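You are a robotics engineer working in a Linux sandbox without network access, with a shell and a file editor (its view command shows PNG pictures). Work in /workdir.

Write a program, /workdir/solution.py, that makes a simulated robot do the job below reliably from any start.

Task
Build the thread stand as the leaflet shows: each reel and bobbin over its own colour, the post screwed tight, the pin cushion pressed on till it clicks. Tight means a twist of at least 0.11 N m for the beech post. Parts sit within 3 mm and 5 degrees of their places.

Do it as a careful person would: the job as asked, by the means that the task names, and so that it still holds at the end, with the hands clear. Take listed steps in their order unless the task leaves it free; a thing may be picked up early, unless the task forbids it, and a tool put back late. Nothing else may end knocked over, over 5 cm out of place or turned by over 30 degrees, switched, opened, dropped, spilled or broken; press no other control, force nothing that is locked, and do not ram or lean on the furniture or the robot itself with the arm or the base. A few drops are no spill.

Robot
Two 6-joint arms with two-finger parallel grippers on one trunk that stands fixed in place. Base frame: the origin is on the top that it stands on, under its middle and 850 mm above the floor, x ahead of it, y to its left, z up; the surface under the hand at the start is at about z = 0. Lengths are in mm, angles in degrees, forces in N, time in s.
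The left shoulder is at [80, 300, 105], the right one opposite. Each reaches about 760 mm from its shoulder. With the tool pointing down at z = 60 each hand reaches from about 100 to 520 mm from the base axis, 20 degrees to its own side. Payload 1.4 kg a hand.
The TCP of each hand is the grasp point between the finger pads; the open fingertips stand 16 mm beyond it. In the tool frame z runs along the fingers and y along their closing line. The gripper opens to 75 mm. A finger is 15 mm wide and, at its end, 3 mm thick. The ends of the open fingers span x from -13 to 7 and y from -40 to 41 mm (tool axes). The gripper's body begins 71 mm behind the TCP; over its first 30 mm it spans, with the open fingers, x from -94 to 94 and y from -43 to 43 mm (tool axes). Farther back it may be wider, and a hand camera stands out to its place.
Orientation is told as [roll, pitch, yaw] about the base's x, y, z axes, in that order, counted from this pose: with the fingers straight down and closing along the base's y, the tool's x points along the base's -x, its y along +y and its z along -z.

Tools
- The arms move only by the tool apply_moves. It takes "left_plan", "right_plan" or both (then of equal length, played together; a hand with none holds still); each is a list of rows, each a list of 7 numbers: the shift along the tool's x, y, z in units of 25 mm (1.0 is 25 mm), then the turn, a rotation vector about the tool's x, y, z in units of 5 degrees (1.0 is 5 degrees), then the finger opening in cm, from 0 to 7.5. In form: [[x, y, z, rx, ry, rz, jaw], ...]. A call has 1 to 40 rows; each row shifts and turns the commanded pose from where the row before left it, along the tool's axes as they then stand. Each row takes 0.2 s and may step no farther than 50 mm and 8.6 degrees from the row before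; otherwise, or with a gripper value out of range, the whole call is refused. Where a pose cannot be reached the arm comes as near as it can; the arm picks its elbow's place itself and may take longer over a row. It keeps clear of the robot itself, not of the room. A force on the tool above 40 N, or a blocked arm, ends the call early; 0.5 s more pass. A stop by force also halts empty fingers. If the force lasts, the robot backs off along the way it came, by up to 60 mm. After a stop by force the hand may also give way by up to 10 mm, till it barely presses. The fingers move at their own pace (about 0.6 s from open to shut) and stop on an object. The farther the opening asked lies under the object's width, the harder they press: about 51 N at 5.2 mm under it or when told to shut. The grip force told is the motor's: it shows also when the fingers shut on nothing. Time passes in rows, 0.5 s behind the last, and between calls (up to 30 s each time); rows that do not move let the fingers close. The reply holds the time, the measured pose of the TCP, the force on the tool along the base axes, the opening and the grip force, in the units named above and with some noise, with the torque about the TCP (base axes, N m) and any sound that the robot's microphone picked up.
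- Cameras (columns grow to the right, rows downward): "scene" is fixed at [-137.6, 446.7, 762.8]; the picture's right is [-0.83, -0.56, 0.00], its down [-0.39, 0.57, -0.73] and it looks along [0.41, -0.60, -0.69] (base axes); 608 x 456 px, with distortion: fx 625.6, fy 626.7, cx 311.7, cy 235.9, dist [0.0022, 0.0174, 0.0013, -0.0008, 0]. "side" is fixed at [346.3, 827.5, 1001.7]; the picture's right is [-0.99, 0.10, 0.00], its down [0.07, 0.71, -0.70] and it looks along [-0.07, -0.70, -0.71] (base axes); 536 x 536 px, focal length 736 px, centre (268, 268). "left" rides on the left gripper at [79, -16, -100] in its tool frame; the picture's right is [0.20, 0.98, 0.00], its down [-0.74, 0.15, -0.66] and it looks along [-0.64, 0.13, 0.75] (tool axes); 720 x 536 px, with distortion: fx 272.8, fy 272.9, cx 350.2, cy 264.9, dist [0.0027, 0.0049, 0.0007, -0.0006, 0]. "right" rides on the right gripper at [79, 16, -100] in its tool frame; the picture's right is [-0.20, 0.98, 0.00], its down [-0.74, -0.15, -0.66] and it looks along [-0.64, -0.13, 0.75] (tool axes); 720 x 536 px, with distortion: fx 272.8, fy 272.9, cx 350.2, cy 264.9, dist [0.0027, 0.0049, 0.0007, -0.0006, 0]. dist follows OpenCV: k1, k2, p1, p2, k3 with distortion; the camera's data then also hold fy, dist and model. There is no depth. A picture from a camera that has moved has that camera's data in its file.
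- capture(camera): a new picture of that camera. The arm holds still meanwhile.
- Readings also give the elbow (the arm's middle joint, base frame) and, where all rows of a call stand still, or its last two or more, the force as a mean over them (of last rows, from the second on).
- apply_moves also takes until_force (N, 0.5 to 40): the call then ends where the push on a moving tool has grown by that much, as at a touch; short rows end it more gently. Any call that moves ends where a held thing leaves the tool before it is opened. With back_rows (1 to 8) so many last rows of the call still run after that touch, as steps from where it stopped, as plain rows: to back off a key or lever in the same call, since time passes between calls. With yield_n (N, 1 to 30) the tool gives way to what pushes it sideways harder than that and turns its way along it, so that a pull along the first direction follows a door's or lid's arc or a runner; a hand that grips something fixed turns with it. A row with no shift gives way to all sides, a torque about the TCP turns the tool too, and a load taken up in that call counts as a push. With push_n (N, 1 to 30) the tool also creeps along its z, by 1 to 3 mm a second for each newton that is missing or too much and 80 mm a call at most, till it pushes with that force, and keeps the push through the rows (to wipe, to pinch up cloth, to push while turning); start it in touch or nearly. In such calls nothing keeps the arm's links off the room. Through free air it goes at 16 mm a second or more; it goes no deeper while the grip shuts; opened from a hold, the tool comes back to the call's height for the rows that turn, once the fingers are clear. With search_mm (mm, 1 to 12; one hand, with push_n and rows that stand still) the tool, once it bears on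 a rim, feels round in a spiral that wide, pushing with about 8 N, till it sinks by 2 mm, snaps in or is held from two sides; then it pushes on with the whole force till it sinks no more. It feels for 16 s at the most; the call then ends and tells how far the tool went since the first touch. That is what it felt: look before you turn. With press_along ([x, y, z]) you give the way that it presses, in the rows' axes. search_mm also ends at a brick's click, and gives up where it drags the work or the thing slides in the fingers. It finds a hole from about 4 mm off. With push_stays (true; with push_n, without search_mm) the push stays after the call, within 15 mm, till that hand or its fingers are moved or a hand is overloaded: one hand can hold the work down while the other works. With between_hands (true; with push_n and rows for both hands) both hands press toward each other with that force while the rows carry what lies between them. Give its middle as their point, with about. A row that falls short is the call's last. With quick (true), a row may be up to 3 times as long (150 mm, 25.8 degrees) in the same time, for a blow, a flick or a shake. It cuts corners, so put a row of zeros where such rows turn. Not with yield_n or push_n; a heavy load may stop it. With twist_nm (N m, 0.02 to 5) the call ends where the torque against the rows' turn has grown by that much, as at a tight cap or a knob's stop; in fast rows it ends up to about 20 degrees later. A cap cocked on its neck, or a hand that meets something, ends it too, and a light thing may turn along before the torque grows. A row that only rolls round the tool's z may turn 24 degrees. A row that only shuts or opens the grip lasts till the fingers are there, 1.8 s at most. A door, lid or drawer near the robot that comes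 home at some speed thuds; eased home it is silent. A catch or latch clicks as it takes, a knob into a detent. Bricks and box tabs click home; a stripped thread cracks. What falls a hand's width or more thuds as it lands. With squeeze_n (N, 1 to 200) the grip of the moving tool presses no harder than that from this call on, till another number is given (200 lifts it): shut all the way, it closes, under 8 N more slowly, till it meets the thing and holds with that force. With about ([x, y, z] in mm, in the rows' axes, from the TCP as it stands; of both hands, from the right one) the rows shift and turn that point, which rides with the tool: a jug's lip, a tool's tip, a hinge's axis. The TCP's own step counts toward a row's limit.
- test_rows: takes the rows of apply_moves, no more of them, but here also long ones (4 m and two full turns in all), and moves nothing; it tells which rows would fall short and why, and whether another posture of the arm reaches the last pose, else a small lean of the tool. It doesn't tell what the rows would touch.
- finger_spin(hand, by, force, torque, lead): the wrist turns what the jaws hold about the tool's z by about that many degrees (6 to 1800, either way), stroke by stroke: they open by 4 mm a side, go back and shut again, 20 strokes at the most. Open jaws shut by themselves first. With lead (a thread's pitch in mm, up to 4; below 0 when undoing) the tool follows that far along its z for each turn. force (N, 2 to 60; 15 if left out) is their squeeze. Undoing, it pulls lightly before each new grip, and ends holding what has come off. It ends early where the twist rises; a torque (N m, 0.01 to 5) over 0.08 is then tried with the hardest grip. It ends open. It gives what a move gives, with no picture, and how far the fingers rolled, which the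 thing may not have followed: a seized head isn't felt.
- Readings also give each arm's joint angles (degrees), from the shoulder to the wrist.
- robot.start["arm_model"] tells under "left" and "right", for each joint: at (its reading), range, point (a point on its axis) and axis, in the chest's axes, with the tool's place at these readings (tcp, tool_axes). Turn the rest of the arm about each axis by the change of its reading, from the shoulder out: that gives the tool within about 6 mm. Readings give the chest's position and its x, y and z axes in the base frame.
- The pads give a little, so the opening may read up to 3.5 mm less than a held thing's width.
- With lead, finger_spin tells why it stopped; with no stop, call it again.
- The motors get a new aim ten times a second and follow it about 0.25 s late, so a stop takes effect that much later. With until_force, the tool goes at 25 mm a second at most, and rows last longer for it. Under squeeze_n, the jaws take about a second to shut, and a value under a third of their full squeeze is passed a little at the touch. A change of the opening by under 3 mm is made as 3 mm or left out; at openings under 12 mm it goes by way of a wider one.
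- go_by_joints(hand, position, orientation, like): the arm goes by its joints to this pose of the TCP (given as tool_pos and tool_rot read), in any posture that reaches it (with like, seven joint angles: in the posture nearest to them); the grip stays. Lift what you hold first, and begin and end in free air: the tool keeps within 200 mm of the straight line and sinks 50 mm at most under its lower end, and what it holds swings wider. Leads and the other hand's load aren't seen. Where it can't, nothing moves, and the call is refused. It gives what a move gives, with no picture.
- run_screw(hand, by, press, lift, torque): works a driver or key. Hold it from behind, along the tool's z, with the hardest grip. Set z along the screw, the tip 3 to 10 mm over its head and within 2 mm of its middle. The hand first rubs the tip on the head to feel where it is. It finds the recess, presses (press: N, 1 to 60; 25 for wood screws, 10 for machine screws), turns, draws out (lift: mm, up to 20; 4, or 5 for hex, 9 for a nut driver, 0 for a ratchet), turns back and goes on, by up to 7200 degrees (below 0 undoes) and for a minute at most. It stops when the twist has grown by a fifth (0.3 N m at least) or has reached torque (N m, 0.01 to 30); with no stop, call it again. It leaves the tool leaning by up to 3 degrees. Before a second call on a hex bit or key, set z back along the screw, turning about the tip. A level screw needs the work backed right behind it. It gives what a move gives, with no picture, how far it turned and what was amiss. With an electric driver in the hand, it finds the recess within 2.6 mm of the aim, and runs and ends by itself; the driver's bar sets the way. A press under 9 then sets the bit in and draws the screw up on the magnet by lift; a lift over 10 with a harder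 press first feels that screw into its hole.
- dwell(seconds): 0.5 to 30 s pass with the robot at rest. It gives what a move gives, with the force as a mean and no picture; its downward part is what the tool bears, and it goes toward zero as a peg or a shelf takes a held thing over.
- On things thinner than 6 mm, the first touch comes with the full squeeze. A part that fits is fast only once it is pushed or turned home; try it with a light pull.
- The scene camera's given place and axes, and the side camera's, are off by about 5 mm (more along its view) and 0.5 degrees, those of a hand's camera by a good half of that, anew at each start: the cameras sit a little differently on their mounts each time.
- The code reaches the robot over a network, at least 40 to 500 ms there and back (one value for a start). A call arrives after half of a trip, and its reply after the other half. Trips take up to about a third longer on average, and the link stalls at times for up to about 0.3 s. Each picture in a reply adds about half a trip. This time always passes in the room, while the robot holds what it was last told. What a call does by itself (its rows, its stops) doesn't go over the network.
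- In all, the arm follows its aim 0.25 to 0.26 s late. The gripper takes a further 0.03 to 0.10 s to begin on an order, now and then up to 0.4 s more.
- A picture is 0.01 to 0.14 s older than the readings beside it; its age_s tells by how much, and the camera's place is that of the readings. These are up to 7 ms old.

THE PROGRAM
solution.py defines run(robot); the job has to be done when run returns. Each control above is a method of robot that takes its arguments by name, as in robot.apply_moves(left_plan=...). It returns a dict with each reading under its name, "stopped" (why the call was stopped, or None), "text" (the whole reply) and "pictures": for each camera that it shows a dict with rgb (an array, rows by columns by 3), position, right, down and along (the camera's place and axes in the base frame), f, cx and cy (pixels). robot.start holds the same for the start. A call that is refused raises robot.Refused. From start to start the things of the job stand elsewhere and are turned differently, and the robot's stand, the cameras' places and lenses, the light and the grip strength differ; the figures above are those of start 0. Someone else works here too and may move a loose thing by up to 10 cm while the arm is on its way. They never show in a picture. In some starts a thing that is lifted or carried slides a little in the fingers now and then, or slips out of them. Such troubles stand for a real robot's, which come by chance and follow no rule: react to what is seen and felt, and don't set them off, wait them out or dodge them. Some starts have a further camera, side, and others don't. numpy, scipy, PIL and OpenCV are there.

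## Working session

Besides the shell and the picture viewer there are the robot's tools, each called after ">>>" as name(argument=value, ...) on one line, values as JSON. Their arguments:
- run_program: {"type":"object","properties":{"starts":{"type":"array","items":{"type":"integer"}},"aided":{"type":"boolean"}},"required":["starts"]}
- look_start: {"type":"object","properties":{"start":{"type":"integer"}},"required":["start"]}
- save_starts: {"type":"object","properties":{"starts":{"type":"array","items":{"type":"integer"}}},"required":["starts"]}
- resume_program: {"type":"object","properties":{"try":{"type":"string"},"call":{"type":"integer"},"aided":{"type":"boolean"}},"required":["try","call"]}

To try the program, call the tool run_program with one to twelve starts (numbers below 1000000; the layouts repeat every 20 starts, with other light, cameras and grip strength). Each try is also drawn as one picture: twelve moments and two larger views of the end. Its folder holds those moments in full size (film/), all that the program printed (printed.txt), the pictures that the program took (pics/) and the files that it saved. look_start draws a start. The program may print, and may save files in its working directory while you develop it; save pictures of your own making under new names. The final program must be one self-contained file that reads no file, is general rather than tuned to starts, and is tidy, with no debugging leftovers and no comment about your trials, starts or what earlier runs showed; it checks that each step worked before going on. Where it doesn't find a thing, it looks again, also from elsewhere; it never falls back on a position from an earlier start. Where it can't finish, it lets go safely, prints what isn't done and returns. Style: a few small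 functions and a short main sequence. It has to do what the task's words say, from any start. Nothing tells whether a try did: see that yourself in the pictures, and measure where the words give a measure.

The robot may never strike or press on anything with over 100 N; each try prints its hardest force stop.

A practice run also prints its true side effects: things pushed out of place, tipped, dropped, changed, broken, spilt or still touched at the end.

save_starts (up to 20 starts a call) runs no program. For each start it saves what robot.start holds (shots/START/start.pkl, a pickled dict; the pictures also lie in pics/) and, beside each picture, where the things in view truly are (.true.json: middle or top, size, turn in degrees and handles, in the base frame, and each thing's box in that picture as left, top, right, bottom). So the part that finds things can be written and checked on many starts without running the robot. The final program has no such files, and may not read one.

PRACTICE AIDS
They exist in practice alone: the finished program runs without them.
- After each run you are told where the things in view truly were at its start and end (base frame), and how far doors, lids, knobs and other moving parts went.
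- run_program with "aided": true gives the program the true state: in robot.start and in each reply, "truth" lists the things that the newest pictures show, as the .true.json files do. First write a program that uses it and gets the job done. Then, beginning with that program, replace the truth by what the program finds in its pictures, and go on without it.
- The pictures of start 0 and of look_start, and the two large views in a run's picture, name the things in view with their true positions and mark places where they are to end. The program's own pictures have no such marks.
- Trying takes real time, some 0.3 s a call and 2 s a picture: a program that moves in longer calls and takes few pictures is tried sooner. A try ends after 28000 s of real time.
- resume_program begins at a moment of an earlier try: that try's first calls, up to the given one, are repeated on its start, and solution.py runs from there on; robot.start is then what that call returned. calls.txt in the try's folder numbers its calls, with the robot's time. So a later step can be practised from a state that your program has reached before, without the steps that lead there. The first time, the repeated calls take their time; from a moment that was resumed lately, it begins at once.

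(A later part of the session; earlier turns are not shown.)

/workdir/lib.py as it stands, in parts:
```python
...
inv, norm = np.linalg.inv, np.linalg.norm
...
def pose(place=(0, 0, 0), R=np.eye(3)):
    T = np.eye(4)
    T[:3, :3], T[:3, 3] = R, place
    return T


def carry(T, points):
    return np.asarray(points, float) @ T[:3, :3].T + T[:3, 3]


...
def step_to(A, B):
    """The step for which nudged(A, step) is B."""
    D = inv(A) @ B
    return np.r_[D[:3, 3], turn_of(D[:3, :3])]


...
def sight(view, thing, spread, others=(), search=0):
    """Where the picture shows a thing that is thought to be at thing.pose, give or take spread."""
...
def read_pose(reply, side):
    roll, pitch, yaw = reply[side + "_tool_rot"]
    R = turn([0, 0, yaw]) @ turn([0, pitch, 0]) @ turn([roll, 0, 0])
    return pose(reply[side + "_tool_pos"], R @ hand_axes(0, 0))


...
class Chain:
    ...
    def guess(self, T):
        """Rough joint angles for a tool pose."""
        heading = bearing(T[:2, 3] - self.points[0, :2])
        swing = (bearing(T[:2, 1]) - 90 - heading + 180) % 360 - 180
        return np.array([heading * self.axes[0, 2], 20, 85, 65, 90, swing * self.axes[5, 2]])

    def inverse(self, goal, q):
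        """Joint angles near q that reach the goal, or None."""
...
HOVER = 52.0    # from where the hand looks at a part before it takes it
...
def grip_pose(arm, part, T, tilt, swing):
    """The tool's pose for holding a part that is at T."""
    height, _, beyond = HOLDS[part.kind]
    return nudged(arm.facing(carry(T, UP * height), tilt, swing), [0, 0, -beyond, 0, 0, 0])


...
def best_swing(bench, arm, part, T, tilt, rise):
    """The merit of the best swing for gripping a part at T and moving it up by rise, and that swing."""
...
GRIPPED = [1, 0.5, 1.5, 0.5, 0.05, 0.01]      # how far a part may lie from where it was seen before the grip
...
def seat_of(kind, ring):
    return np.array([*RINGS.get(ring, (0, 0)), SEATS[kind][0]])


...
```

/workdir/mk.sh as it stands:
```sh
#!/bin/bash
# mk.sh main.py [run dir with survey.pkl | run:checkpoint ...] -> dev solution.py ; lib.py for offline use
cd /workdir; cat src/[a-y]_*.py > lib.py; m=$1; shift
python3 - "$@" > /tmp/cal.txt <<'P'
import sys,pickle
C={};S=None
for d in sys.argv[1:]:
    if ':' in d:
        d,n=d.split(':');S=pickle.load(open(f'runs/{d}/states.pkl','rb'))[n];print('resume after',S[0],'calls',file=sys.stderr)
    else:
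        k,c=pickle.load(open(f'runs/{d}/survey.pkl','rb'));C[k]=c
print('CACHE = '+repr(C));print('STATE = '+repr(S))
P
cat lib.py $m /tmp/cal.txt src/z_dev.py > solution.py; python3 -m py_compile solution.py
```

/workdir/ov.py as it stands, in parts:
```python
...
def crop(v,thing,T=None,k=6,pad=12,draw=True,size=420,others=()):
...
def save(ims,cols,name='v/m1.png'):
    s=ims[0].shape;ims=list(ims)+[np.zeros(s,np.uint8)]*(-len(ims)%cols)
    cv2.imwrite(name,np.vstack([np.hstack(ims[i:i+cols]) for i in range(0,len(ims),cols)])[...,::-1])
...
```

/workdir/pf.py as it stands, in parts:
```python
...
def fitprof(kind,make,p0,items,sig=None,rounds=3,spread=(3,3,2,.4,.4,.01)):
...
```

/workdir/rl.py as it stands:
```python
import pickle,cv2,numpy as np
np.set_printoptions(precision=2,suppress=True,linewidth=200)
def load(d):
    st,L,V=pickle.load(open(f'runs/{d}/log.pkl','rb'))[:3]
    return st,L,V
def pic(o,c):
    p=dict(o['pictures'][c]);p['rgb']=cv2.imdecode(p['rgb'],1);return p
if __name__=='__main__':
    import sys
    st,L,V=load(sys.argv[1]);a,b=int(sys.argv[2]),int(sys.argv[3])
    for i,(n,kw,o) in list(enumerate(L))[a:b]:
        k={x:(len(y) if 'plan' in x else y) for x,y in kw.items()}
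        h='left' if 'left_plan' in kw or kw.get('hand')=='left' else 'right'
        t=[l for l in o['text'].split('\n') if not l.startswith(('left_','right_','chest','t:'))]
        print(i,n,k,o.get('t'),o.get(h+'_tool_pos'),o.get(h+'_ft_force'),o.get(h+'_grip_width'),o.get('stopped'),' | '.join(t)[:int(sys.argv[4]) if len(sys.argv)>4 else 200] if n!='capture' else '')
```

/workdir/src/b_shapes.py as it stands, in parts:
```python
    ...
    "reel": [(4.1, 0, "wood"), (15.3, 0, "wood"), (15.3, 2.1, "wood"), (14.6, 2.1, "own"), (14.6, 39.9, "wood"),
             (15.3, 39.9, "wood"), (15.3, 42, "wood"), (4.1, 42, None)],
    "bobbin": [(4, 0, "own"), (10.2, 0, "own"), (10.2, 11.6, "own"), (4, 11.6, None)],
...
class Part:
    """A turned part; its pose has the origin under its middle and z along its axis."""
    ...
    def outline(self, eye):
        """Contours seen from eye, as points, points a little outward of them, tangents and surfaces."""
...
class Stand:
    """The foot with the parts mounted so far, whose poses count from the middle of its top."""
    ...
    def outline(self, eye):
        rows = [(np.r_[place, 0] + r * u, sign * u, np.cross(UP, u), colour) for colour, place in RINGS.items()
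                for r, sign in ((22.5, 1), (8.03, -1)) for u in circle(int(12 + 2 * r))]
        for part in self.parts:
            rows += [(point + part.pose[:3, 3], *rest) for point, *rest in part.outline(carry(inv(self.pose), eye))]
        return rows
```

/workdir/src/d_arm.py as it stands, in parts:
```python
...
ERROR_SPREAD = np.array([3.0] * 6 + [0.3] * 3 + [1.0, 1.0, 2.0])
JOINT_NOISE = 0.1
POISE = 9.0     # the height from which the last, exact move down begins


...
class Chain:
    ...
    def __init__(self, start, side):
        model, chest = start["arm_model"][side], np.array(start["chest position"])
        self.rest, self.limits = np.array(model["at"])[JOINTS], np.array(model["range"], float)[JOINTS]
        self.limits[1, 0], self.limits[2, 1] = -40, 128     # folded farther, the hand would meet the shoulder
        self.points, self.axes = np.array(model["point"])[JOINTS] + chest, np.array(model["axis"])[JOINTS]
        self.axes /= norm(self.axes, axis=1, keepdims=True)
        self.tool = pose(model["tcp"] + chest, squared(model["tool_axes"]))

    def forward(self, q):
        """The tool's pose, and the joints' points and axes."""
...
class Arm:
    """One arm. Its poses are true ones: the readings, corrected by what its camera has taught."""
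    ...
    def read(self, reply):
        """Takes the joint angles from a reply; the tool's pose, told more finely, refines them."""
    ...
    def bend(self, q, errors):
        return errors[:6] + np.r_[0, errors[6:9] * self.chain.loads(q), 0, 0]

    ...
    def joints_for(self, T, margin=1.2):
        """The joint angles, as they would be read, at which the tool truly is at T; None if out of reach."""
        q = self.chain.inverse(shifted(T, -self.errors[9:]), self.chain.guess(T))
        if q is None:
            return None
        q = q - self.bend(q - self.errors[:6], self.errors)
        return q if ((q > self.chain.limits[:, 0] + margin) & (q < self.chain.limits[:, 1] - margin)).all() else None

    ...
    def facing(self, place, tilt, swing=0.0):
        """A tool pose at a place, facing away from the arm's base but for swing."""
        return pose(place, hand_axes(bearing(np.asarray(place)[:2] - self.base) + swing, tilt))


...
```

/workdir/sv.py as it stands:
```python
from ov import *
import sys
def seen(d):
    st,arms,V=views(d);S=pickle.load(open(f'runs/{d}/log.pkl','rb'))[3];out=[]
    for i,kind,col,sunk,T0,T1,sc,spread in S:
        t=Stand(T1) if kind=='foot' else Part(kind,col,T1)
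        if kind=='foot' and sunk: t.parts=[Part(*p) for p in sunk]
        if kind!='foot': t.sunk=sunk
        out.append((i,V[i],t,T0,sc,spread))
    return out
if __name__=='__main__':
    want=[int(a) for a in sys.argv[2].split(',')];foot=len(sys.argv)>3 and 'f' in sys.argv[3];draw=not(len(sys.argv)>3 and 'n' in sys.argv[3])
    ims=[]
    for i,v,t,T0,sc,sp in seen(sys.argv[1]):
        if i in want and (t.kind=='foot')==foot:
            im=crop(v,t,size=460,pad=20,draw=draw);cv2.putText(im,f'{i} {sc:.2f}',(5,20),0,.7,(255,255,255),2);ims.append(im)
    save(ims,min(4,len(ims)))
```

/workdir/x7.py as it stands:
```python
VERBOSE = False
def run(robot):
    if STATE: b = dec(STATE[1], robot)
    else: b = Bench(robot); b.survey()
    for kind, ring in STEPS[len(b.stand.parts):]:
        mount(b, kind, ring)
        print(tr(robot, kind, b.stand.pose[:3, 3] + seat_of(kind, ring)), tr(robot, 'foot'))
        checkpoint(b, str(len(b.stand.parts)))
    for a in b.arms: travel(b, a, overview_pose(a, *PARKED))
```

View /workdir/runs/020_start17/film.png

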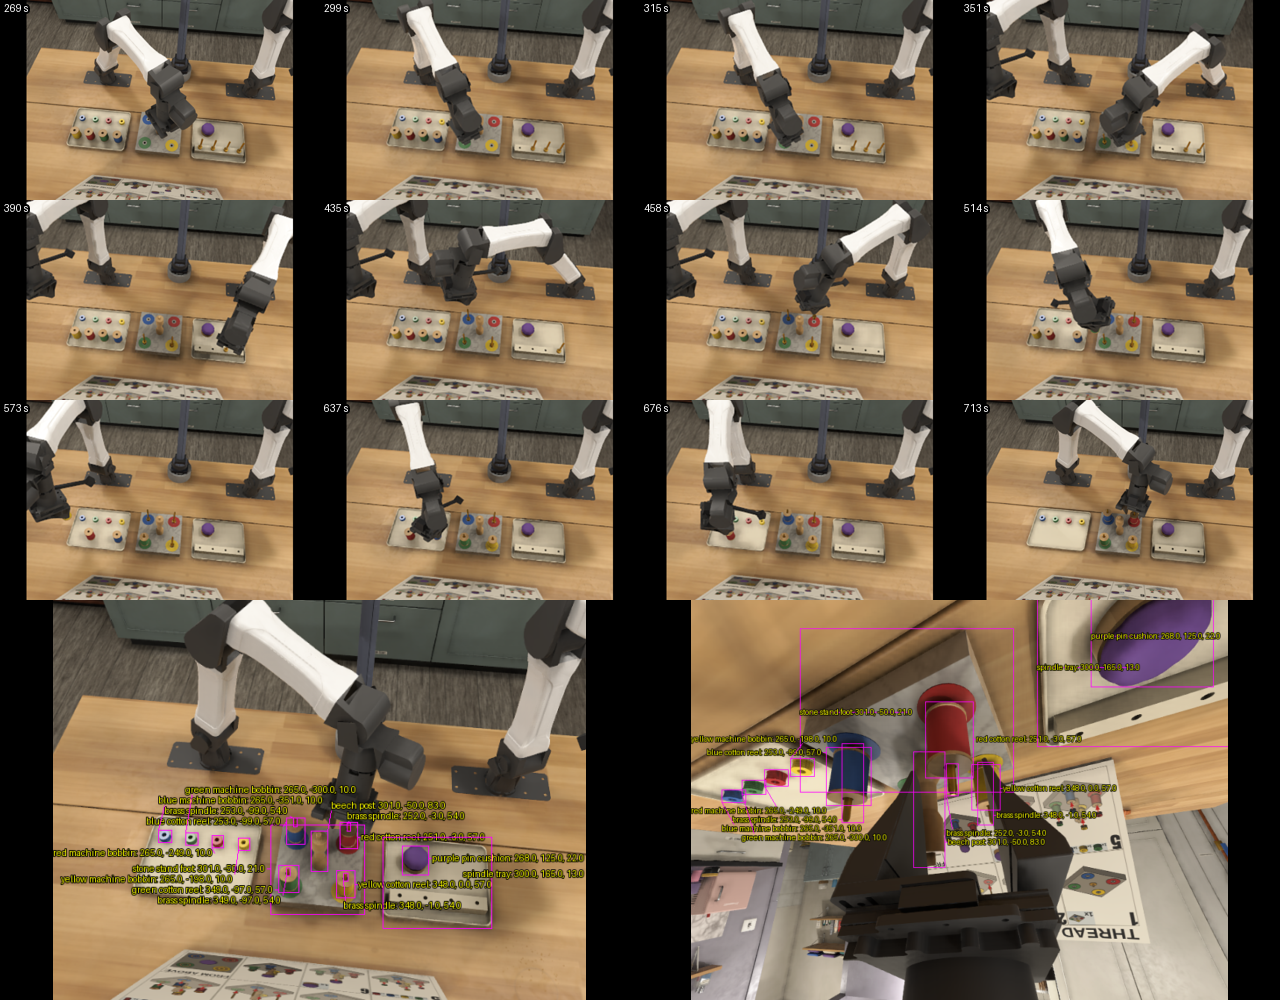

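```bash
cd /workdir && cat > st.py <<'E'
from lib import *
import pickle
np.set_printoptions(precision=2,suppress=True,linewidth=200)
def dec(o):
    if isinstance(o, tuple) and o[0] == 'obj':
        x = globals()[o[1]].__new__(globals()[o[1]]); x.__dict__.update({k: dec(v) for k, v in o[2].items()}); return x
    if isinstance(o, tuple) and o[0] == 'arr': return np.array(o[1])
    if isinstance(o, list): return [dec(v) for v in o]
    return o
def state(d,n): return dec(pickle.load(open(f'runs/{d}/states.pkl','rb'))[n][1])
E
python3 - <<'E'
from st import *
b=state('020_start17','9');arm=b.arms[0]
for p in b.parts:
    if p.kind!='bobbin': continue
    print(p.name,p.pose[:3,3])
    seat=b.stand.pose@pose(seat_of('bobbin',p.colour))
    for tilt in (0,6,12,17,22,28,35):
        print(tilt,best_swing(b,arm,p,p.pose,tilt,HOVER),best_swing(b,arm,p,seat,tilt,38.4),[arm.chain.inverse(T,arm.chain.guess(T)) for T in [grip_pose(arm,p,p.pose,tilt,0),grip_pose(arm,p,p.pose,tilt,96)]])
S=pickle.load(open('runs/020_start17/log.pkl','rb'))
for i,kind,col,sunk,T0,T1,sc,spread in S[3]:
    if list(spread)==GRIPPED or list(spread)[:3] in ([5,5,2],[2,2,1]): print(i,kind,spread[:3],round(sc,2),T1[:3,3],T1[:3,3]-T0[:3,3])
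E
```

```text
green bobbin [ 257.68 -302.79    4.  ]
0 (-inf, 0) (10.0, 0) [array([ -0.8 ,  -1.61, 130.04,  51.56,  90.  ,   0.  ]), array([ 11.97, -11.72, 138.81,  52.9 ,  90.  , -83.23])]
6 (-inf, 0) (10.0, 0) [array([ -0.8 ,  -7.91, 134.94,  46.96,  90.  ,   0.  ]), array([  6.56, -12.46, 138.48,  53.83,  84.01, -88.63])]
12 (-inf, 0) (10.0, 0) [array([ -0.8 , -14.36, 139.87,  42.49,  90.  ,   0.  ]), array([  1.05, -12.19, 137.87,  55.2 ,  78.04, -94.24])]
17 (-inf, 0) (10.0, 0) [array([ -0.8 , -19.89, 144.  ,  38.89,  90.  ,   0.  ]), array([ -3.51, -11.19, 137.15,  56.69,  73.21, -99.09])]
22 (-inf, 0) (10.0, 0) [array([ -0.8 , -25.57, 148.13,  35.44,  90.  ,   0.  ]), array([  -7.94,   -9.51,  136.24,   58.51,   68.61, -104.12])]
28 (-inf, 0) (10.0, 0) [array([ -0.8 , -32.68, 153.08,  31.6 ,  90.  ,   0.  ]), array([ -12.98,   -6.64,  134.89,   61.15,   63.51, -110.39])]
35 (-inf, 0) (10.0, 0) [array([ -0.8 , -41.51, 158.82,  27.68,  90.  ,   0.  ]), array([ -18.35,   -2.24,  133.01,   64.85,   58.28, -118.01])]
blue bobbin [ 257.14 -353.65    4.  ]
0 (-inf, 0) (7.6, -60) [array([-15.21,  -0.16, 128.62,  51.54,  90.  ,   0.  ]), array([ -2.85, -10.16, 137.59,  52.57,  90.  , -83.64])]
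6 (-inf, 0) (np.float64(9.063053937347076), 0) [array([-15.21,  -6.38, 133.63,  46.75,  90.  ,   0.  ]), array([ -8.09, -10.87, 137.25,  53.49,  84.  , -88.87])]
12 (-inf, 0) (10.0, 0) [array([-15.21, -12.73, 138.67,  42.06,  90.  ,   0.  ]), array([-13.42, -10.6 , 136.63,  54.85,  78.04, -94.3 ])]
17 (-inf, 0) (10.0, 0) [array([-15.21, -18.14, 142.89,  38.25,  90.  ,   0.  ]), array([-17.83,  -9.62, 135.9 ,  56.34,  73.2 , -99.  ])]
22 (-inf, 0) (10.0, 0) [array([-15.21, -23.7 , 147.12,  34.57,  90.  ,   0.  ]), array([ -22.12,   -7.99,  134.98,   58.16,   68.59, -103.88])]
28 (-inf, 0) (9.52, -12) [array([-15.21, -30.6 , 152.19,  30.4 ,  90.  ,   0.  ]), array([ -27.01,   -5.21,  133.63,   60.81,   63.45, -109.98])]
35 (-inf, 0) (8.08, -48) [array([-15.21, -39.1 , 158.1 ,  26.  ,  90.  ,   0.  ]), array([ -32.24,   -0.95,  131.74,   64.53,   58.14, -117.43])]
yellow bobbin [ 260.13 -200.34    4.  ]
0 (9.52, -12) (-inf, 0) [array([ 26.46,   3.96, 124.35,  51.69,  90.  ,   0.  ]), array([ 37.77,  -5.76, 133.89,  51.87,  90.  , -84.69])]
6 (-inf, 0) (-inf, 0) [array([ 26.47,  -2.05, 129.66,  46.38,  90.  ,   0.  ]), array([ 32.97,  -6.36, 133.51,  52.79,  84.  , -89.49])]
12 (-inf, 0) (10.0, 0) [array([ 26.47,  -8.13, 135.01,  41.11,  90.  ,   0.  ]), array([ 28.1 ,  -6.09, 132.87,  54.15,  78.04, -94.46])]
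17 (-inf, 0) (10.0, 0) [array([ 26.47, -13.25, 139.49,  36.76,  90.  ,   0.  ]), array([ 24.07,  -5.19, 132.12,  55.63,  73.19, -98.77])]
22 (-inf, 0) (10.0, 0) [array([ 26.47, -18.45, 143.98,  32.47,  90.  ,   0.  ]), array([  20.14,   -3.69,  131.18,   57.44,   68.54, -103.26])]
28 (-inf, 0) (7.12, -72) [array([ 26.47, -24.81, 149.39,  27.42,  90.  ,   0.  ]), array([  15.64,   -1.15,  129.8 ,   60.09,   63.3 , -108.9 ])]
35 (-inf, 0) (7.12, -72) [array([ 26.47, -32.45, 155.71,  21.74,  90.  ,   0.  ]), array([  10.78,    2.78,  127.87,   63.85,   57.8 , -115.89])]
red bobbin [ 259.56 -251.1     4.  ]
0 (-inf, 0) (9.04, -24) [array([ 13.77,   0.09, 128.37,  51.53,  90.  ,   0.  ]), array([ 26.06,  -9.89, 137.38,  52.51,  90.  , -83.71])]
6 (-inf, 0) (10.0, 0) [array([ 13.77,  -6.12, 133.4 ,  46.71,  90.  ,   0.  ]), array([ 20.85, -10.59, 137.03,  53.44,  84.  , -88.91])]
12 (-inf, 0) (10.0, 0) [array([ 13.77, -12.45, 138.46,  41.99,  90.  ,   0.  ]), array([ 15.55, -10.32, 136.41,  54.8 ,  78.04, -94.31])]
17 (-inf, 0) (10.0, 0) [array([ 13.77, -17.84, 142.69,  38.15,  90.  ,   0.  ]), array([ 11.16,  -9.35, 135.68,  56.29,  73.2 , -98.99])]
22 (-inf, 0) (10.0, 0) [array([ 13.77, -23.37, 146.94,  34.43,  90.  ,   0.  ]), array([   6.9 ,   -7.73,  134.76,   58.11,   68.58, -103.84])]
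28 (-inf, 0) (10.0, 0) [array([ 13.77, -30.24, 152.04,  30.2 ,  90.  ,   0.  ]), array([   2.03,   -4.97,  133.41,   60.75,   63.44, -109.91])]
35 (-inf, 0) (10.0, 0) [array([ 13.77, -38.69, 157.96,  25.72,  90.  ,   0.  ]), array([  -3.18,   -0.73,  131.51,   64.48,   58.12, -117.33])]
2 spindle [5, 5, 2] 0.94 [342.44  95.58   9.23] [-0.64  1.29  1.23]
5 spindle [2, 2, 1] 0.92 [341.56  95.02   9.1 ] [-0.88 -0.56 -0.13]
10 spindle [1, 0.5, 1.5] 0.87 [340.98  93.53  35.15] [-0.1   0.18 -0.12]
42 spindle [5, 5, 2] 0.91 [342.53 139.56   8.89] [-0.47 -0.28  0.89]
45 spindle [2, 2, 1] 0.86 [341.75 139.87   9.  ] [-0.78  0.31  0.11]
50 spindle [1, 0.5, 1.5] 0.57 [340.6  140.71  31.89] [0. 0. 0.]
89 spindle [5, 5, 2] 0.92 [343.06 184.29   8.68] [ 0.2  -0.26  0.68]
92 spindle [2, 2, 1] 0.93 [342.83 184.36   8.41] [-0.23  0.07 -0.27]
97 spindle [1, 0.5, 1.5] 0.77 [341.44 184.88  31.63] [ 0.07 -0.22  0.32]
123 spindle [5, 5, 2] 0.95 [343.26 229.77   8.41] [-0.9   0.56  0.41]
126 spindle [2, 2, 1] 0.88 [343.35 230.13   8.5 ] [0.09 0.36 0.09]
132 spindle [1, 0.5, 1.5] 0.79 [340.99 229.89  31.01] [ 0.13 -0.2   0.32]
158 reel [5, 5, 2] 0.71 [ 327.71 -251.55    2.95] [-1.49  0.24 -1.05]
161 reel [2, 2, 1] 0.68 [ 327.51 -251.47    2.78] [-0.21  0.07 -0.17]
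167 reel [1, 0.5, 1.5] 0.79 [ 326.03 -252.14   25.38] [-0.13 -0.33 -0.52]
196 reel [5, 5, 2] 0.71 [ 325.14 -352.08    2.99] [-1.44  1.89 -1.01]
199 reel [2, 2, 1] 0.68 [ 325.82 -352.      2.25] [ 0.68  0.09 -0.74]
205 reel [1, 0.5, 1.5] 0.71 [ 324.15 -352.16   25.65] [ 0.48 -0.72 -0.04]
235 reel [5, 5, 2] 0.64 [ 327.74 -203.16    3.22] [-1.31 -1.73 -0.78]
238 reel [2, 2, 1] 0.54 [ 328.11 -201.14    2.76] [ 0.37  2.03 -0.46]
244 reel [1, 0.5, 1.5] 0.55 [ 326.98 -200.81   25.95] [0. 0. 0.]
263 reel [5, 5, 2] 0.72 [ 326.64 -305.      2.48] [-1.87 -2.59 -1.52]
266 reel [2, 2, 1] 0.66 [ 326.84 -304.23    2.05] [ 0.19  0.78 -0.43]
272 reel [1, 0.5, 1.5] 0.82 [ 325.93 -304.56   25.09] [ 0.01 -0.48  0.81]
```

```bash
cd /workdir && python3 sv.py 020_start17 158,161,176,238,263,266,280,288 && cp v/m1.png v/a.png && python3 sv.py 020_start17 158,161,176,238,263,266,280,288 n && cp v/m1.png v/b.png
```

```text
(no output)
```

View /workdir/v/a.png

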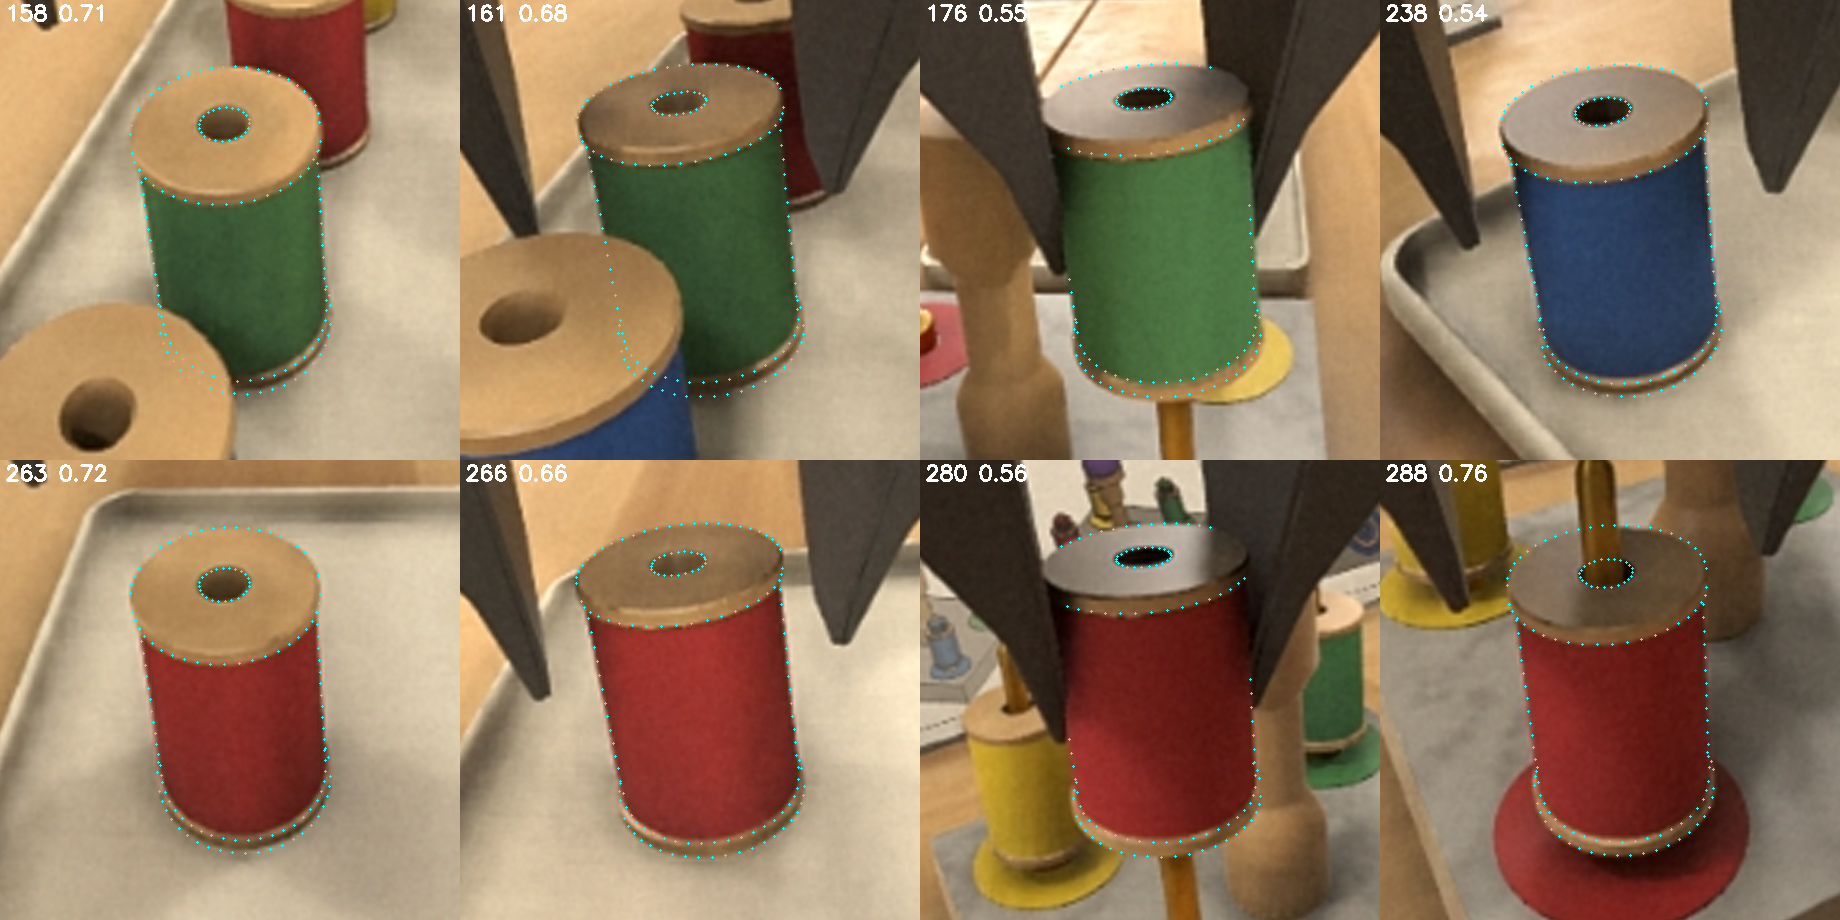

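```bash
cd /workdir && cat pf.py; cat > x10.py <<'E'
VERBOSE = False
def run(robot):
    arm = Arm(robot, 'right'); T0 = arm.chain.forward(arm.command)[0]; out = []; shown = 0
    for z, r, tilt, swing in itertools.product((20, 75, 130, 200), (150, 175, 200, 225, 250), (-12, 0, 12, 24), (0, 48, -48, 96, -96)):
        T = arm.facing([60 + r, -300, z], tilt, swing); q = arm.chain.inverse(T, arm.chain.guess(T))
        if q is None or q[2] < 120 or np.any(q < arm.chain.limits[:, 0] + 1) or np.any(np.delete(q - arm.chain.limits[:, 1], 2) > -1): continue
        s = step_to(T0, T)
        o = robot.test_rows(right_plan=[[*(s[:3] / 25).tolist(), *(s[3:] / 5).tolist(), 4.0]])
        out.append((z, r, tilt, swing, q, T, o['text']))
        if shown < 6 and len(out) % 9 == 1: print(z, r, tilt, swing, q, o['text'][:500]); shown += 1
    pickle.dump(out, open('reach.pkl', 'wb'))
E
./mk.sh x10.py
```

```text
from ov import *
import lib
from scipy.spatial import cKDTree
def fitprof(kind,make,p0,items,sig=None,rounds=3,spread=(3,3,2,.4,.4,.01)):
    p=np.array(p0,float);p0=p.copy();sig=np.ones(len(p)) if sig is None else np.array(sig,float)
    poses=[T for v,c,T in items];spread=np.array(spread)
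    for rd in range(rounds):
        lib.PROFILES[kind]=make(*p);E=[]
        for k,(v,c,T) in enumerate(items):
            part=Part(kind,c,poses[k] if rd else T);s=sight(v,part,spread,search=0 if rd else 6)
            if s.count==0: E.append(None);continue
            poses[k]=part.pose=s.pose;o=v.outline(part,());off,cl=colour_edges(v,o,2)
            E.append((o.pixels+off[:,None]*o.normals,cl,o.normals,s.score))
        # linearise
        H=np.diag(sig**-2.);g=-(p-p0)/sig**2;res=[]
        for k,(v,c,T) in enumerate(items):
            if E[k] is None: continue
            e,cl,n,sc=E[k]
            def miss(pp,st):
                lib.PROFILES[kind]=make(*pp);part=Part(kind,c,nudged(poses[k],st));o=v.outline(part,())
                d,i=cKDTree(np.c_[o.pixels,o.normals*4]).query(np.c_[e,n*4]);return ((o.pixels[i]-e)*o.normals[i]).sum(1)
            m=miss(p,np.zeros(6));Jp=np.array([miss(p+.02*u,np.zeros(6))-m for u in np.eye(len(p))]).T/.02;Js=np.array([miss(p,.02*u)-m for u in np.eye(6)]).T/.02
            bad=(np.abs(Jp).max(1)>8)|(np.abs(Js).max(1)>12)
            w=cl*~bad/(1+(m/.6)**2)**2/.5**2;res.append(np.sqrt((w*m*m).sum()/w.sum()))
            A=Js.T@(Js*w[:,None])+np.diag(spread**-2.);B=Js.T@(Jp*w[:,None]);gs=-Js.T@(w*m)-step_to(T,poses[k])/spread**2
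            H+=Jp.T@(Jp*w[:,None])-B.T@np.linalg.solve(A,B);g+=-Jp.T@(w*m)-B.T@np.linalg.solve(A,gs)
        p=p+np.linalg.solve(H,g)
    lib.PROFILES[kind]=make(*p)
    print(kind,p,'sd',np.sqrt(np.diag(inv(H))),'res',np.mean(res),'scores',np.array([e[3] for e in E if e]))
    print('  mean step',np.mean([step_to(T,q) for (v,c,T),q in zip(items,poses)],0))
    return p,poses
if __name__=='__main__':
    st,arms,V=views('004_start17',1);ims=[]
    def show(kind,items,poses,idx): ims.extend(crop(items[i][0],Part(kind,items[i][1],poses[i]),size=380) for i in idx)
    it=[(V[i],'wood',pose([268,210,4])) for i in (60,62,64,70,72,74)]
    p,P=fitprof('post',lambda r,a,w,b,c,d,e,g:[(0,0,'own'),(r,0,'own'),(r,a,'own'),(w,b,'own'),(w,c,'own'),(r,d,'own'),(r,e,'own'),(g,e,'own'),(g,106,'own'),(g-1,107,'own'),(0,107,None)],[13.3,22,8.7,31,57,66,95,4.8],it,[.3,2,1,2,2,2,2,1]);show('post',it,P,(0,2,5))
    it=[(V[i],'brass',pose([345,y,8])) for i in (68,72,74,76) for y in (232,187)]
    p,P=fitprof('spindle',lambda R,a,b,r,t,h:[(0,0,None),(3,0,None),(3,a,'own'),(R,a,'own'),(R,b,'own'),(r,b,'own'),(r,h,'own'),(t,89,'own'),(0,89,None)],[7.3,18,26,2.9,1.7,86],it,[.3,.3,1,1,1,1]);show('spindle',it,P,(0,2,4))
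    it=[(V[i],c,pose([335,y,4])) for i in (24,26,28,30) for c,y in (('red',-300),('green',-249))]
    p,P=fitprof('reel',lambda R,r,t,b:[(b,0,'wood'),(R,0,'wood'),(R,t,'wood'),(r,t,'own'),(r,42-t,'wood'),(R,42-t,'wood'),(R,42,'wood'),(b,42,None)],[15.5,14.7,1.6,4.2],it,[.3,1,1,1]);show('reel',it,P,(0,4))
    it=[(V[i],c,pose([265,y,4])) for i in (32,34,36,30) for c,y in (('red',-250),('green',-301))]
    p,P=fitprof('bobbin',lambda R,h,b:[(b,0,'own'),(R,0,'own'),(R,h,'own'),(b,h,None)],[10.5,12,4.3],it,[.3,.3,1]);show('bobbin',it,P,(2,6))
    it=[(V[i],'purple',pose([268,125,4])) for i in (60,62,64,68,70,72,74,76)]
    p,P=fitprof('cushion',lambda R,h,a,b,c,d,e:[(0,0,'wood'),(R,0,'wood'),(R,h,'wood'),(a,h,'own'),(b,h+4,'own'),(c,h+9,'own'),(d,h+14,'own'),(e,34.5,'own'),(0,36,None)],[22.5,16,20,23,22.5,18,10],it,[1,2,2,1,1,2,2],5);show('cushion',it,P,(4,6))
    f=pickle.load(open('runs/004_start17/cal.pkl','rb'))[2];it=[]
    for i in (13,15,17,19,21,49,51,53,55,57):
        it.append((V[i],'brass',sight(V[i],Foot(f),[5,5,5,1,1,1]).pose))
    p,P=fitprof('stud',lambda R,t,r,h:[(0,0,'own'),(R,0,'own'),(R,t,'own'),(r,t,'own'),(r,h-1,'own'),(r-1,h,'own'),(0,h,None)],[12.5,1.2,3,15],it,[1,1,1,3],5,(.1,.1,.1,.1,.1,.01));show('stud',it,P,(1,2,3))
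    save(ims,5)
```

>>> run_program(starts=[17], aided=true)

```text
start 17: the program ran to its end; ended at 64 s after 195 calls; force stops 0; side effects: none; picture: runs/021_start17/film.png
truly, at the start (base frame, mm): stone stand foot middle [300.0, -50.0, 21.0], turned -90.0 degrees; brass spindle middle [345.0, 232.0, 53.0], turned -90.0 degrees; red cotton reel middle [335.0, -300.0, 25.0], turned -90.0 degrees; red machine bobbin middle [265.0, -250.0, 10.0], turned -90.0 degrees; brass spindle middle [345.0, 187.0, 53.0], turned -90.0 degrees; blue cotton reel middle [335.0, -198.0, 25.0], turned -90.0 degrees; blue machine bobbin middle [265.0, -352.0, 10.0], turned -90.0 degrees; brass spindle middle [345.0, 143.0, 53.0], turned -90.0 degrees; yellow cotton reel middle [335.0, -352.0, 25.0], turned -90.0 degrees; yellow machine bobbin middle [265.0, -199.0, 10.0], turned -90.0 degrees; brass spindle middle [345.0, 97.0, 53.0], turned -90.0 degrees; green cotton reel middle [335.0, -249.0, 25.0], turned -90.0 degrees; green machine bobbin middle [265.0, -301.0, 10.0], turned -90.0 degrees; beech post middle [268.0, 210.0, 58.0], turned -90.0 degrees; purple pin cushion middle [268.0, 125.0, 22.0], turned -90.0 degrees; reel tray middle [300.0, -275.0, 6.0], turned -90.0 degrees
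truly, at the end (base frame, mm): stone stand foot middle [300.0, -50.0, 21.0], turned -90.0 degrees; brass spindle middle [345.0, 232.0, 53.0], turned -90.0 degrees; red cotton reel middle [335.0, -300.0, 25.0], turned -90.0 degrees; red machine bobbin middle [265.0, -250.0, 10.0], turned -90.0 degrees; brass spindle middle [345.0, 187.0, 53.0], turned -90.0 degrees; blue cotton reel middle [335.0, -198.0, 25.0], turned -90.0 degrees; blue machine bobbin middle [265.0, -352.0, 10.0], turned -90.0 degrees; brass spindle middle [345.0, 143.0, 53.0], turned -90.0 degrees; yellow cotton reel middle [335.0, -352.0, 25.0], turned -90.0 degrees; yellow machine bobbin middle [265.0, -199.0, 10.0], turned -90.0 degrees; brass spindle middle [345.0, 97.0, 53.0], turned -90.0 degrees; green cotton reel middle [335.0, -249.0, 25.0], turned -90.0 degrees; green machine bobbin middle [265.0, -301.0, 10.0], turned -90.0 degrees; beech post middle [268.0, 210.0, 58.0], turned -90.0 degrees; purple pin cushion middle [268.0, 125.0, 22.0], turned -90.0 degrees; reel tray middle [300.0, -275.0, 6.0], turned -90.0 degrees
20 150 -12 0 [  0.01   0.6  132.29  59.1   90.     0.  ] every row is in reach
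20 150 0 -96 [-16.77 -23.43 147.28  56.14  90.    79.22] every row is in reach
20 150 24 -96 [ 10.07 -20.31 144.72  62.6  113.01 107.5 ] every row is in reach
20 175 0 96 [ 14.41 -16.94 143.31  53.63  90.   -81.59] every row is in reach
20 175 24 -48 [  7.39 -27.   148.85  43.95 109.56  52.93] every row is in reach
20 200 0 48 [  8.12  -3.51 132.6   50.91  90.   -39.88] every row is in reach
```

```bash
cd /workdir && python3 - <<'E'
import pickle,numpy as np
np.set_printoptions(precision=0,suppress=True,linewidth=200)
R=pickle.load(open('runs/021_start17/reach.pkl','rb'))
print(len(R),sum(r[6]=='every row is in reach' for r in R))
for z,r,t,s,q,T,tx in R:
    if tx!='every row is in reach': print(z,r,t,s,q,tx[:110].replace('\n',' '))
print('ok with most fold:')
for z,r,t,s,q,T,tx in sorted([r for r in R if r[6]=='every row is in reach'],key=lambda r:-r[4][2])[:14]: print(z,r,t,s,q)
E
grep -rh "out of reach" runs/00[3-6]*/printed.txt | head -5
```

```text
194 188
20 150 0 0 [  0. -12. 140.  52.  90.   0.] right hand would fall short: row 1 (row 1: the arm would meet the robot's body; short by 13.0 mm and 0.0 degre
20 150 12 0 [  0. -26. 148.  46.  90.   0.] right hand would fall short: row 1 (row 1: the arm would meet the robot's body; short by 35.0 mm and 2.0 degre
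20 175 12 0 [  0. -19. 144.  43.  90.   0.] right hand would fall short: row 1 (row 1: the arm would meet the robot's body; short by 14.0 mm and 1.0 degre
20 175 24 0 [  0. -33. 153.  37.  90.   0.] right hand would fall short: row 1 (row 1: the arm would meet the robot's body; short by 32.0 mm and 4.0 degre
75 150 12 0 [  0. -29. 137.  61.  90.   0.] right hand would fall short: row 1 (row 1: the arm would meet the robot's body; short by 11.0 mm and 1.0 degre
75 175 24 0 [  0. -36. 141.  51.  90.   0.] right hand would fall short: row 1 (row 1: the arm would meet the robot's body; short by 12.0 mm and 2.0 degre
ok with most fold:
20 150 24 48 [ -9. -34. 152.  49.  70. -54.]
20 150 24 -48 [  9. -34. 152.  49. 110.  54.]
20 200 24 0 [  0. -26. 149.  33.  90.   0.]
20 175 24 48 [ -7. -27. 149.  44.  70. -53.]
20 175 24 -48 [  7. -27. 149.  44. 110.  53.]
20 150 12 48 [  2. -26. 147.  50.  81. -45.]
20 150 12 -48 [ -2. -26. 147.  50.  99.  45.]
20 150 0 96 [ 17. -23. 147.  56.  90. -79.]
20 150 0 -96 [-17. -23. 147.  56.  90.  79.]
20 150 -12 96 [ 29. -18. 147.  55. 101. -67.]
20 150 -12 -96 [-29. -18. 147.  55.  79.  67.]
20 150 12 96 [  3. -24. 147.  59.  78. -93.]
20 150 12 -96 [ -3. -24. 147.  59. 102.  93.]
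20 225 24 0 [  0. -19. 145.  30.  90.   0.]
```

```bash
cd /workdir && grep -n "out of reach\|robot's body" -r runs/00[2-8]*/printed.txt | head -5 | cut -c1-400; python3 - <<'E'
from lib import *
from rl import *
for d in ('003_start17','004_start17','005_start17','006_start17','008_start17'):
    try: st,L,V=load(d)
    except Exception as e: print(d,e);continue
    for i,(n,kw,o) in enumerate(L):
        if "robot's body" in o.get('text',''):
            h='left' if 'left_plan' in kw else 'right';T=read_pose(o,h);print(d,i,h,o[h+'_tool_pos'],o[h+'_tool_rot'],o[h+'_joint angles'],carry(T,[98,0,-100]),[l[:200] for l in o['text'].split('\n') if 'body' in l])
R=pickle.load(open('runs/021_start17/reach.pkl','rb'))
rows=[]
for z,r,t,s,q,T,tx in R:
    P=carry(T,[98,0,-100]);rows.append((norm(P[:2]-[60,-300]),P[2],z,r,t,s,tx[:5]))
for r in sorted(rows)[:22]: print(np.round(r[:2]),r[2:])
E
```

```text
runs/002_start0/printed.txt:11:left hand out of reach, approached as far as the arm can: row 3 (row 3: joint 4 at its end (1 is at the shoulder); short by 22.0 mm and 0.0 degrees)Traceback (most recent call last):
  File "<stdin>", line 6, in <module>
ValueError: too many values to unpack (expected 3)
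```

```bash
cd /workdir && python3 - <<'E'
from lib import *
from rl import *
import glob
for f in sorted(glob.glob('runs/*/log.pkl')):
    X=pickle.load(open(f,'rb'));L=X[1]
    for i,c in enumerate(L):
        kw,o=c[1],c[2]
        if "robot's body" in o.get('text','') and c[0]!='test_rows':
            h='left' if 'left_plan' in kw else 'right';T=read_pose(o,h);print(f,i,h,o[h+'_tool_pos'],o[h+'_tool_rot'],o[h+'_joint angles'],carry(T,[98,0,-100]),[l[:200] for l in o['text'].split('\n') if 'body' in l])
R=pickle.load(open('runs/021_start17/reach.pkl','rb'))
rows=[]
for z,r,t,s,q,T,tx in R:
    P=carry(T,[98,0,-100]);rows.append((norm(P[:2]-[60,-300]),P[2],z,r,t,s,tx[:5]))
for r in sorted(rows)[:26]: print(np.round(r[:2]),r[2:])
E
```

```text
Traceback (most recent call last):
  File "<stdin>", line 8, in <module>
AttributeError: 'str' object has no attribute 'get'
```

```bash
cd /workdir && python3 - <<'E'
from lib import *
from rl import *
import glob
for f in sorted(glob.glob('runs/*/log.pkl')):
    X=pickle.load(open(f,'rb'));L=X[1]
    try:
      for i,c in enumerate(L):
        kw,o=c[1],c[2]
        if "robot's body" in o.get('text','') and c[0]!='test_rows':
            h='left' if 'left_plan' in kw else 'right';T=read_pose(o,h);print(f,i,h,o[h+'_tool_pos'],o[h+'_tool_rot'],o[h+'_joint angles'],carry(T,[98,0,-100]),[l[:200] for l in o['text'].split('\n') if 'body' in l])
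    except Exception as e: print(f,e)
R=pickle.load(open('runs/021_start17/reach.pkl','rb'))
rows=[]
for z,r,t,s,q,T,tx in R:
    P=carry(T,[98,0,-100]);rows.append((norm(P[:2]-[60,-300]),P[2],z,r,t,s,tx[:5]))
for r in sorted(rows)[:26]: print(np.round(r[:2]),r[2:])
E
```

```text
runs/002_start0/log.pkl 'str' object has no attribute 'get'
runs/003_start0/log.pkl 'str' object has no attribute 'get'
runs/003_start10/log.pkl 'str' object has no attribute 'get'
runs/003_start17/log.pkl 'str' object has no attribute 'get'
runs/004_start17/log.pkl 29 right [255.3, -271.7, 93.4] [-0.2, -42.5, -4.5] [16.9, -48.7, 0.0, 147.3, 41.0, 104.5, 16.2] [ 115.95 -260.38  100.92] ["right hand out of reach, approached as far as the arm can: row 4 (row 4: the arm would meet the robot's body; short by 8.0 mm and 3.0 degrees)"]
runs/004_start17/log.pkl 65 left [202.3, 257.3, 146.7] [1.9, -38.5, -37.9] [3.4, -52.2, 0.0, 132.9, 65.1, 71.0, -28.0] [ 90.65 340.02 163.91] ["left hand out of reach, approached as far as the arm can: row 3 (row 3: the arm would meet the robot's body; short by 11.0 mm and 5.0 degrees)"]
[33. 97.] (20, 150, 12, 0, 'right')
[ 33. 152.] (75, 150, 12, 0, 'right')
[ 33. 207.] (130, 150, 12, 0, 'every')
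[45. 71.] (20, 175, 24, 0, 'right')
[ 45. 126.] (75, 175, 24, 0, 'right')
[ 45. 181.] (130, 175, 24, 0, 'every')
[ 52. 120.] (20, 150, 0, 0, 'right')
[ 52. 175.] (75, 150, 0, 0, 'every')
[58. 97.] (20, 175, 12, 0, 'right')
[ 58. 152.] (75, 175, 12, 0, 'every')
[ 58. 207.] (130, 175, 12, 0, 'every')
[70. 71.] (20, 200, 24, 0, 'every')
[ 70. 126.] (75, 200, 24, 0, 'every')
[ 70. 181.] (130, 200, 24, 0, 'every')
[ 75. 138.] (20, 150, -12, 0, 'every')
[ 75. 193.] (75, 150, -12, 0, 'every')
[ 77. 120.] (20, 175, 0, 0, 'every')
[ 77. 175.] (75, 175, 0, 0, 'every')
[83. 97.] (20, 200, 12, 0, 'every')
[ 83. 152.] (75, 200, 12, 0, 'every')
[95. 71.] (20, 225, 24, 0, 'every')
[ 95. 126.] (75, 225, 24, 0, 'every')
[ 95. 181.] (130, 225, 24, 0, 'every')
[100. 138.] (20, 175, -12, 0, 'every')
[102. 120.] (20, 200, 0, 0, 'every')
[102. 175.] (75, 200, 0, 0, 'every')
```

```bash
cd /workdir && python3 - <<'E'
s=open('src/d_arm.py').read()
s=s.replace('''        self.limits[1, 0], self.limits[2, 1] = -40, 128     # folded farther, the hand would meet the shoulder
''','')
s=s.replace('''        if q is None:
            return None
        q = q - self.bend(q - self.errors[:6], self.errors)
''','''        if q is None or norm(carry(T, [98, 0, -100])[:2] - self.base) < CAMERA_ROOM:
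            return None
        q = q - self.bend(q - self.errors[:6], self.errors)
''')
s=s.replace("JOINT_NOISE = 0.1\n","JOINT_NOISE = 0.1\nCAMERA_ROOM = 85.0     # between the hand's camera and the middle of the arm's own base\n")
open('src/d_arm.py','w').write(s)
s=open('src/b_shapes.py').read()
s=s.replace('(15.3, 42, "wood"), (4.1, 42, None)','(15.3, 42, "shiny"), (4.1, 42, None)')
open('src/b_shapes.py','w').write(s)
E
./mk.sh x7.py; cat > pf2.py <<'E'
from pf import *
from sv import seen
import pf
def items(d,kind,lo,hi,step=1):
    out=[]
    for i,v,t,T0,sc,sp in seen(d)[::1]:
        if t.kind=='foot' and lo<=i<hi:
            world=[Part(p.kind,p.colour,t.pose@p.pose) for p in t.parts]
            s=sight(v,Stand(t.pose),[3,3,2,1,1,1],world)
            if s.count<120: continue
            for p in t.parts:
                if p.kind==kind:
                    P=Part(kind,p.colour,s.pose@p.pose);P.sunk=p.sunk
                    others=[Part(q.kind,q.colour,s.pose@q.pose) for q in t.parts if q is not p]
                    n=len(v.outline(P,others).points)
                    if n>0.95*len(v.outline(P,()).points) and n>50: out.append((v,p.colour,P.pose))
    return out[::step]
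if __name__=='__main__':
    ims=[]
    def show(kind,items,poses,idx): ims.extend(crop(items[i][0],Part(kind,items[i][1],poses[i]),size=380) for i in idx)
    it=items('020_start17','spindle',0,190);print(len(it));it=it[::len(it)//14+1]
    p,P=fitprof('spindle',lambda R,a,b,r,t,h,H:[(0,0,None),(3,0,None),(3,a,'own'),(R,a,'own'),(R,b,'own'),(r,b,'own'),(r,h,'own'),(t,H,'own'),(0,H,None)],[7.15,18.1,26.6,2.8,1.2,85.4,89],it,[.3,.3,1,1,1,1,1],3,(.3,.3,.05,.7,.7,.01));show('spindle',it,P,(0,2,4,6,8))
    it=items('020_start17','post',0,290);print(len(it));it=it[::len(it)//14+1]
    p,P=fitprof('post',lambda r,a,w,b,c,d,e,g,H:[(0,0,'own'),(r,0,'own'),(r,a,'own'),(w,b,'own'),(w,c,'own'),(r,d,'own'),(r,e,'own'),(g,e,'own'),(g,H-1,'own'),(g-1,H,'own'),(0,H,None)],[13.1,21.6,8.7,30.6,57,66.3,95.1,4.9,107],it,[.3,2,1,2,2,2,2,1,2],3,(.2,.2,.05,.3,.3,.01));show('post',it,P,(0,2,4,6,8))
    save(ims,5)
E
python3 pf2.py
```

```text
48
spindle [ 7.17 17.83 25.96  2.81  1.62 85.21 87.74] sd [0.05 0.16 0.15 0.02 0.39 0.39 0.43] res 0.22427091098312787 scores [0.81 0.8  0.68 0.68 0.68 0.83 0.85 0.58 0.51 0.45 0.56 0.39]
  mean step [-0.23 -0.11 -0.    0.01 -0.15  0.  ]
30
post [ 13.33  21.27   8.85  30.36  57.78  66.07  95.68   4.93 107.09] sd [0.02 0.19 0.02 0.32 0.24 0.16 0.11 0.04 0.1 ] res 0.24056360745680228 scores [0.67 0.68 0.69 0.68 0.72 0.7  0.7  0.82 0.87 0.56]
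  mean step [-0.02  0.06 -0.   -0.01 -0.05  0.  ]
```

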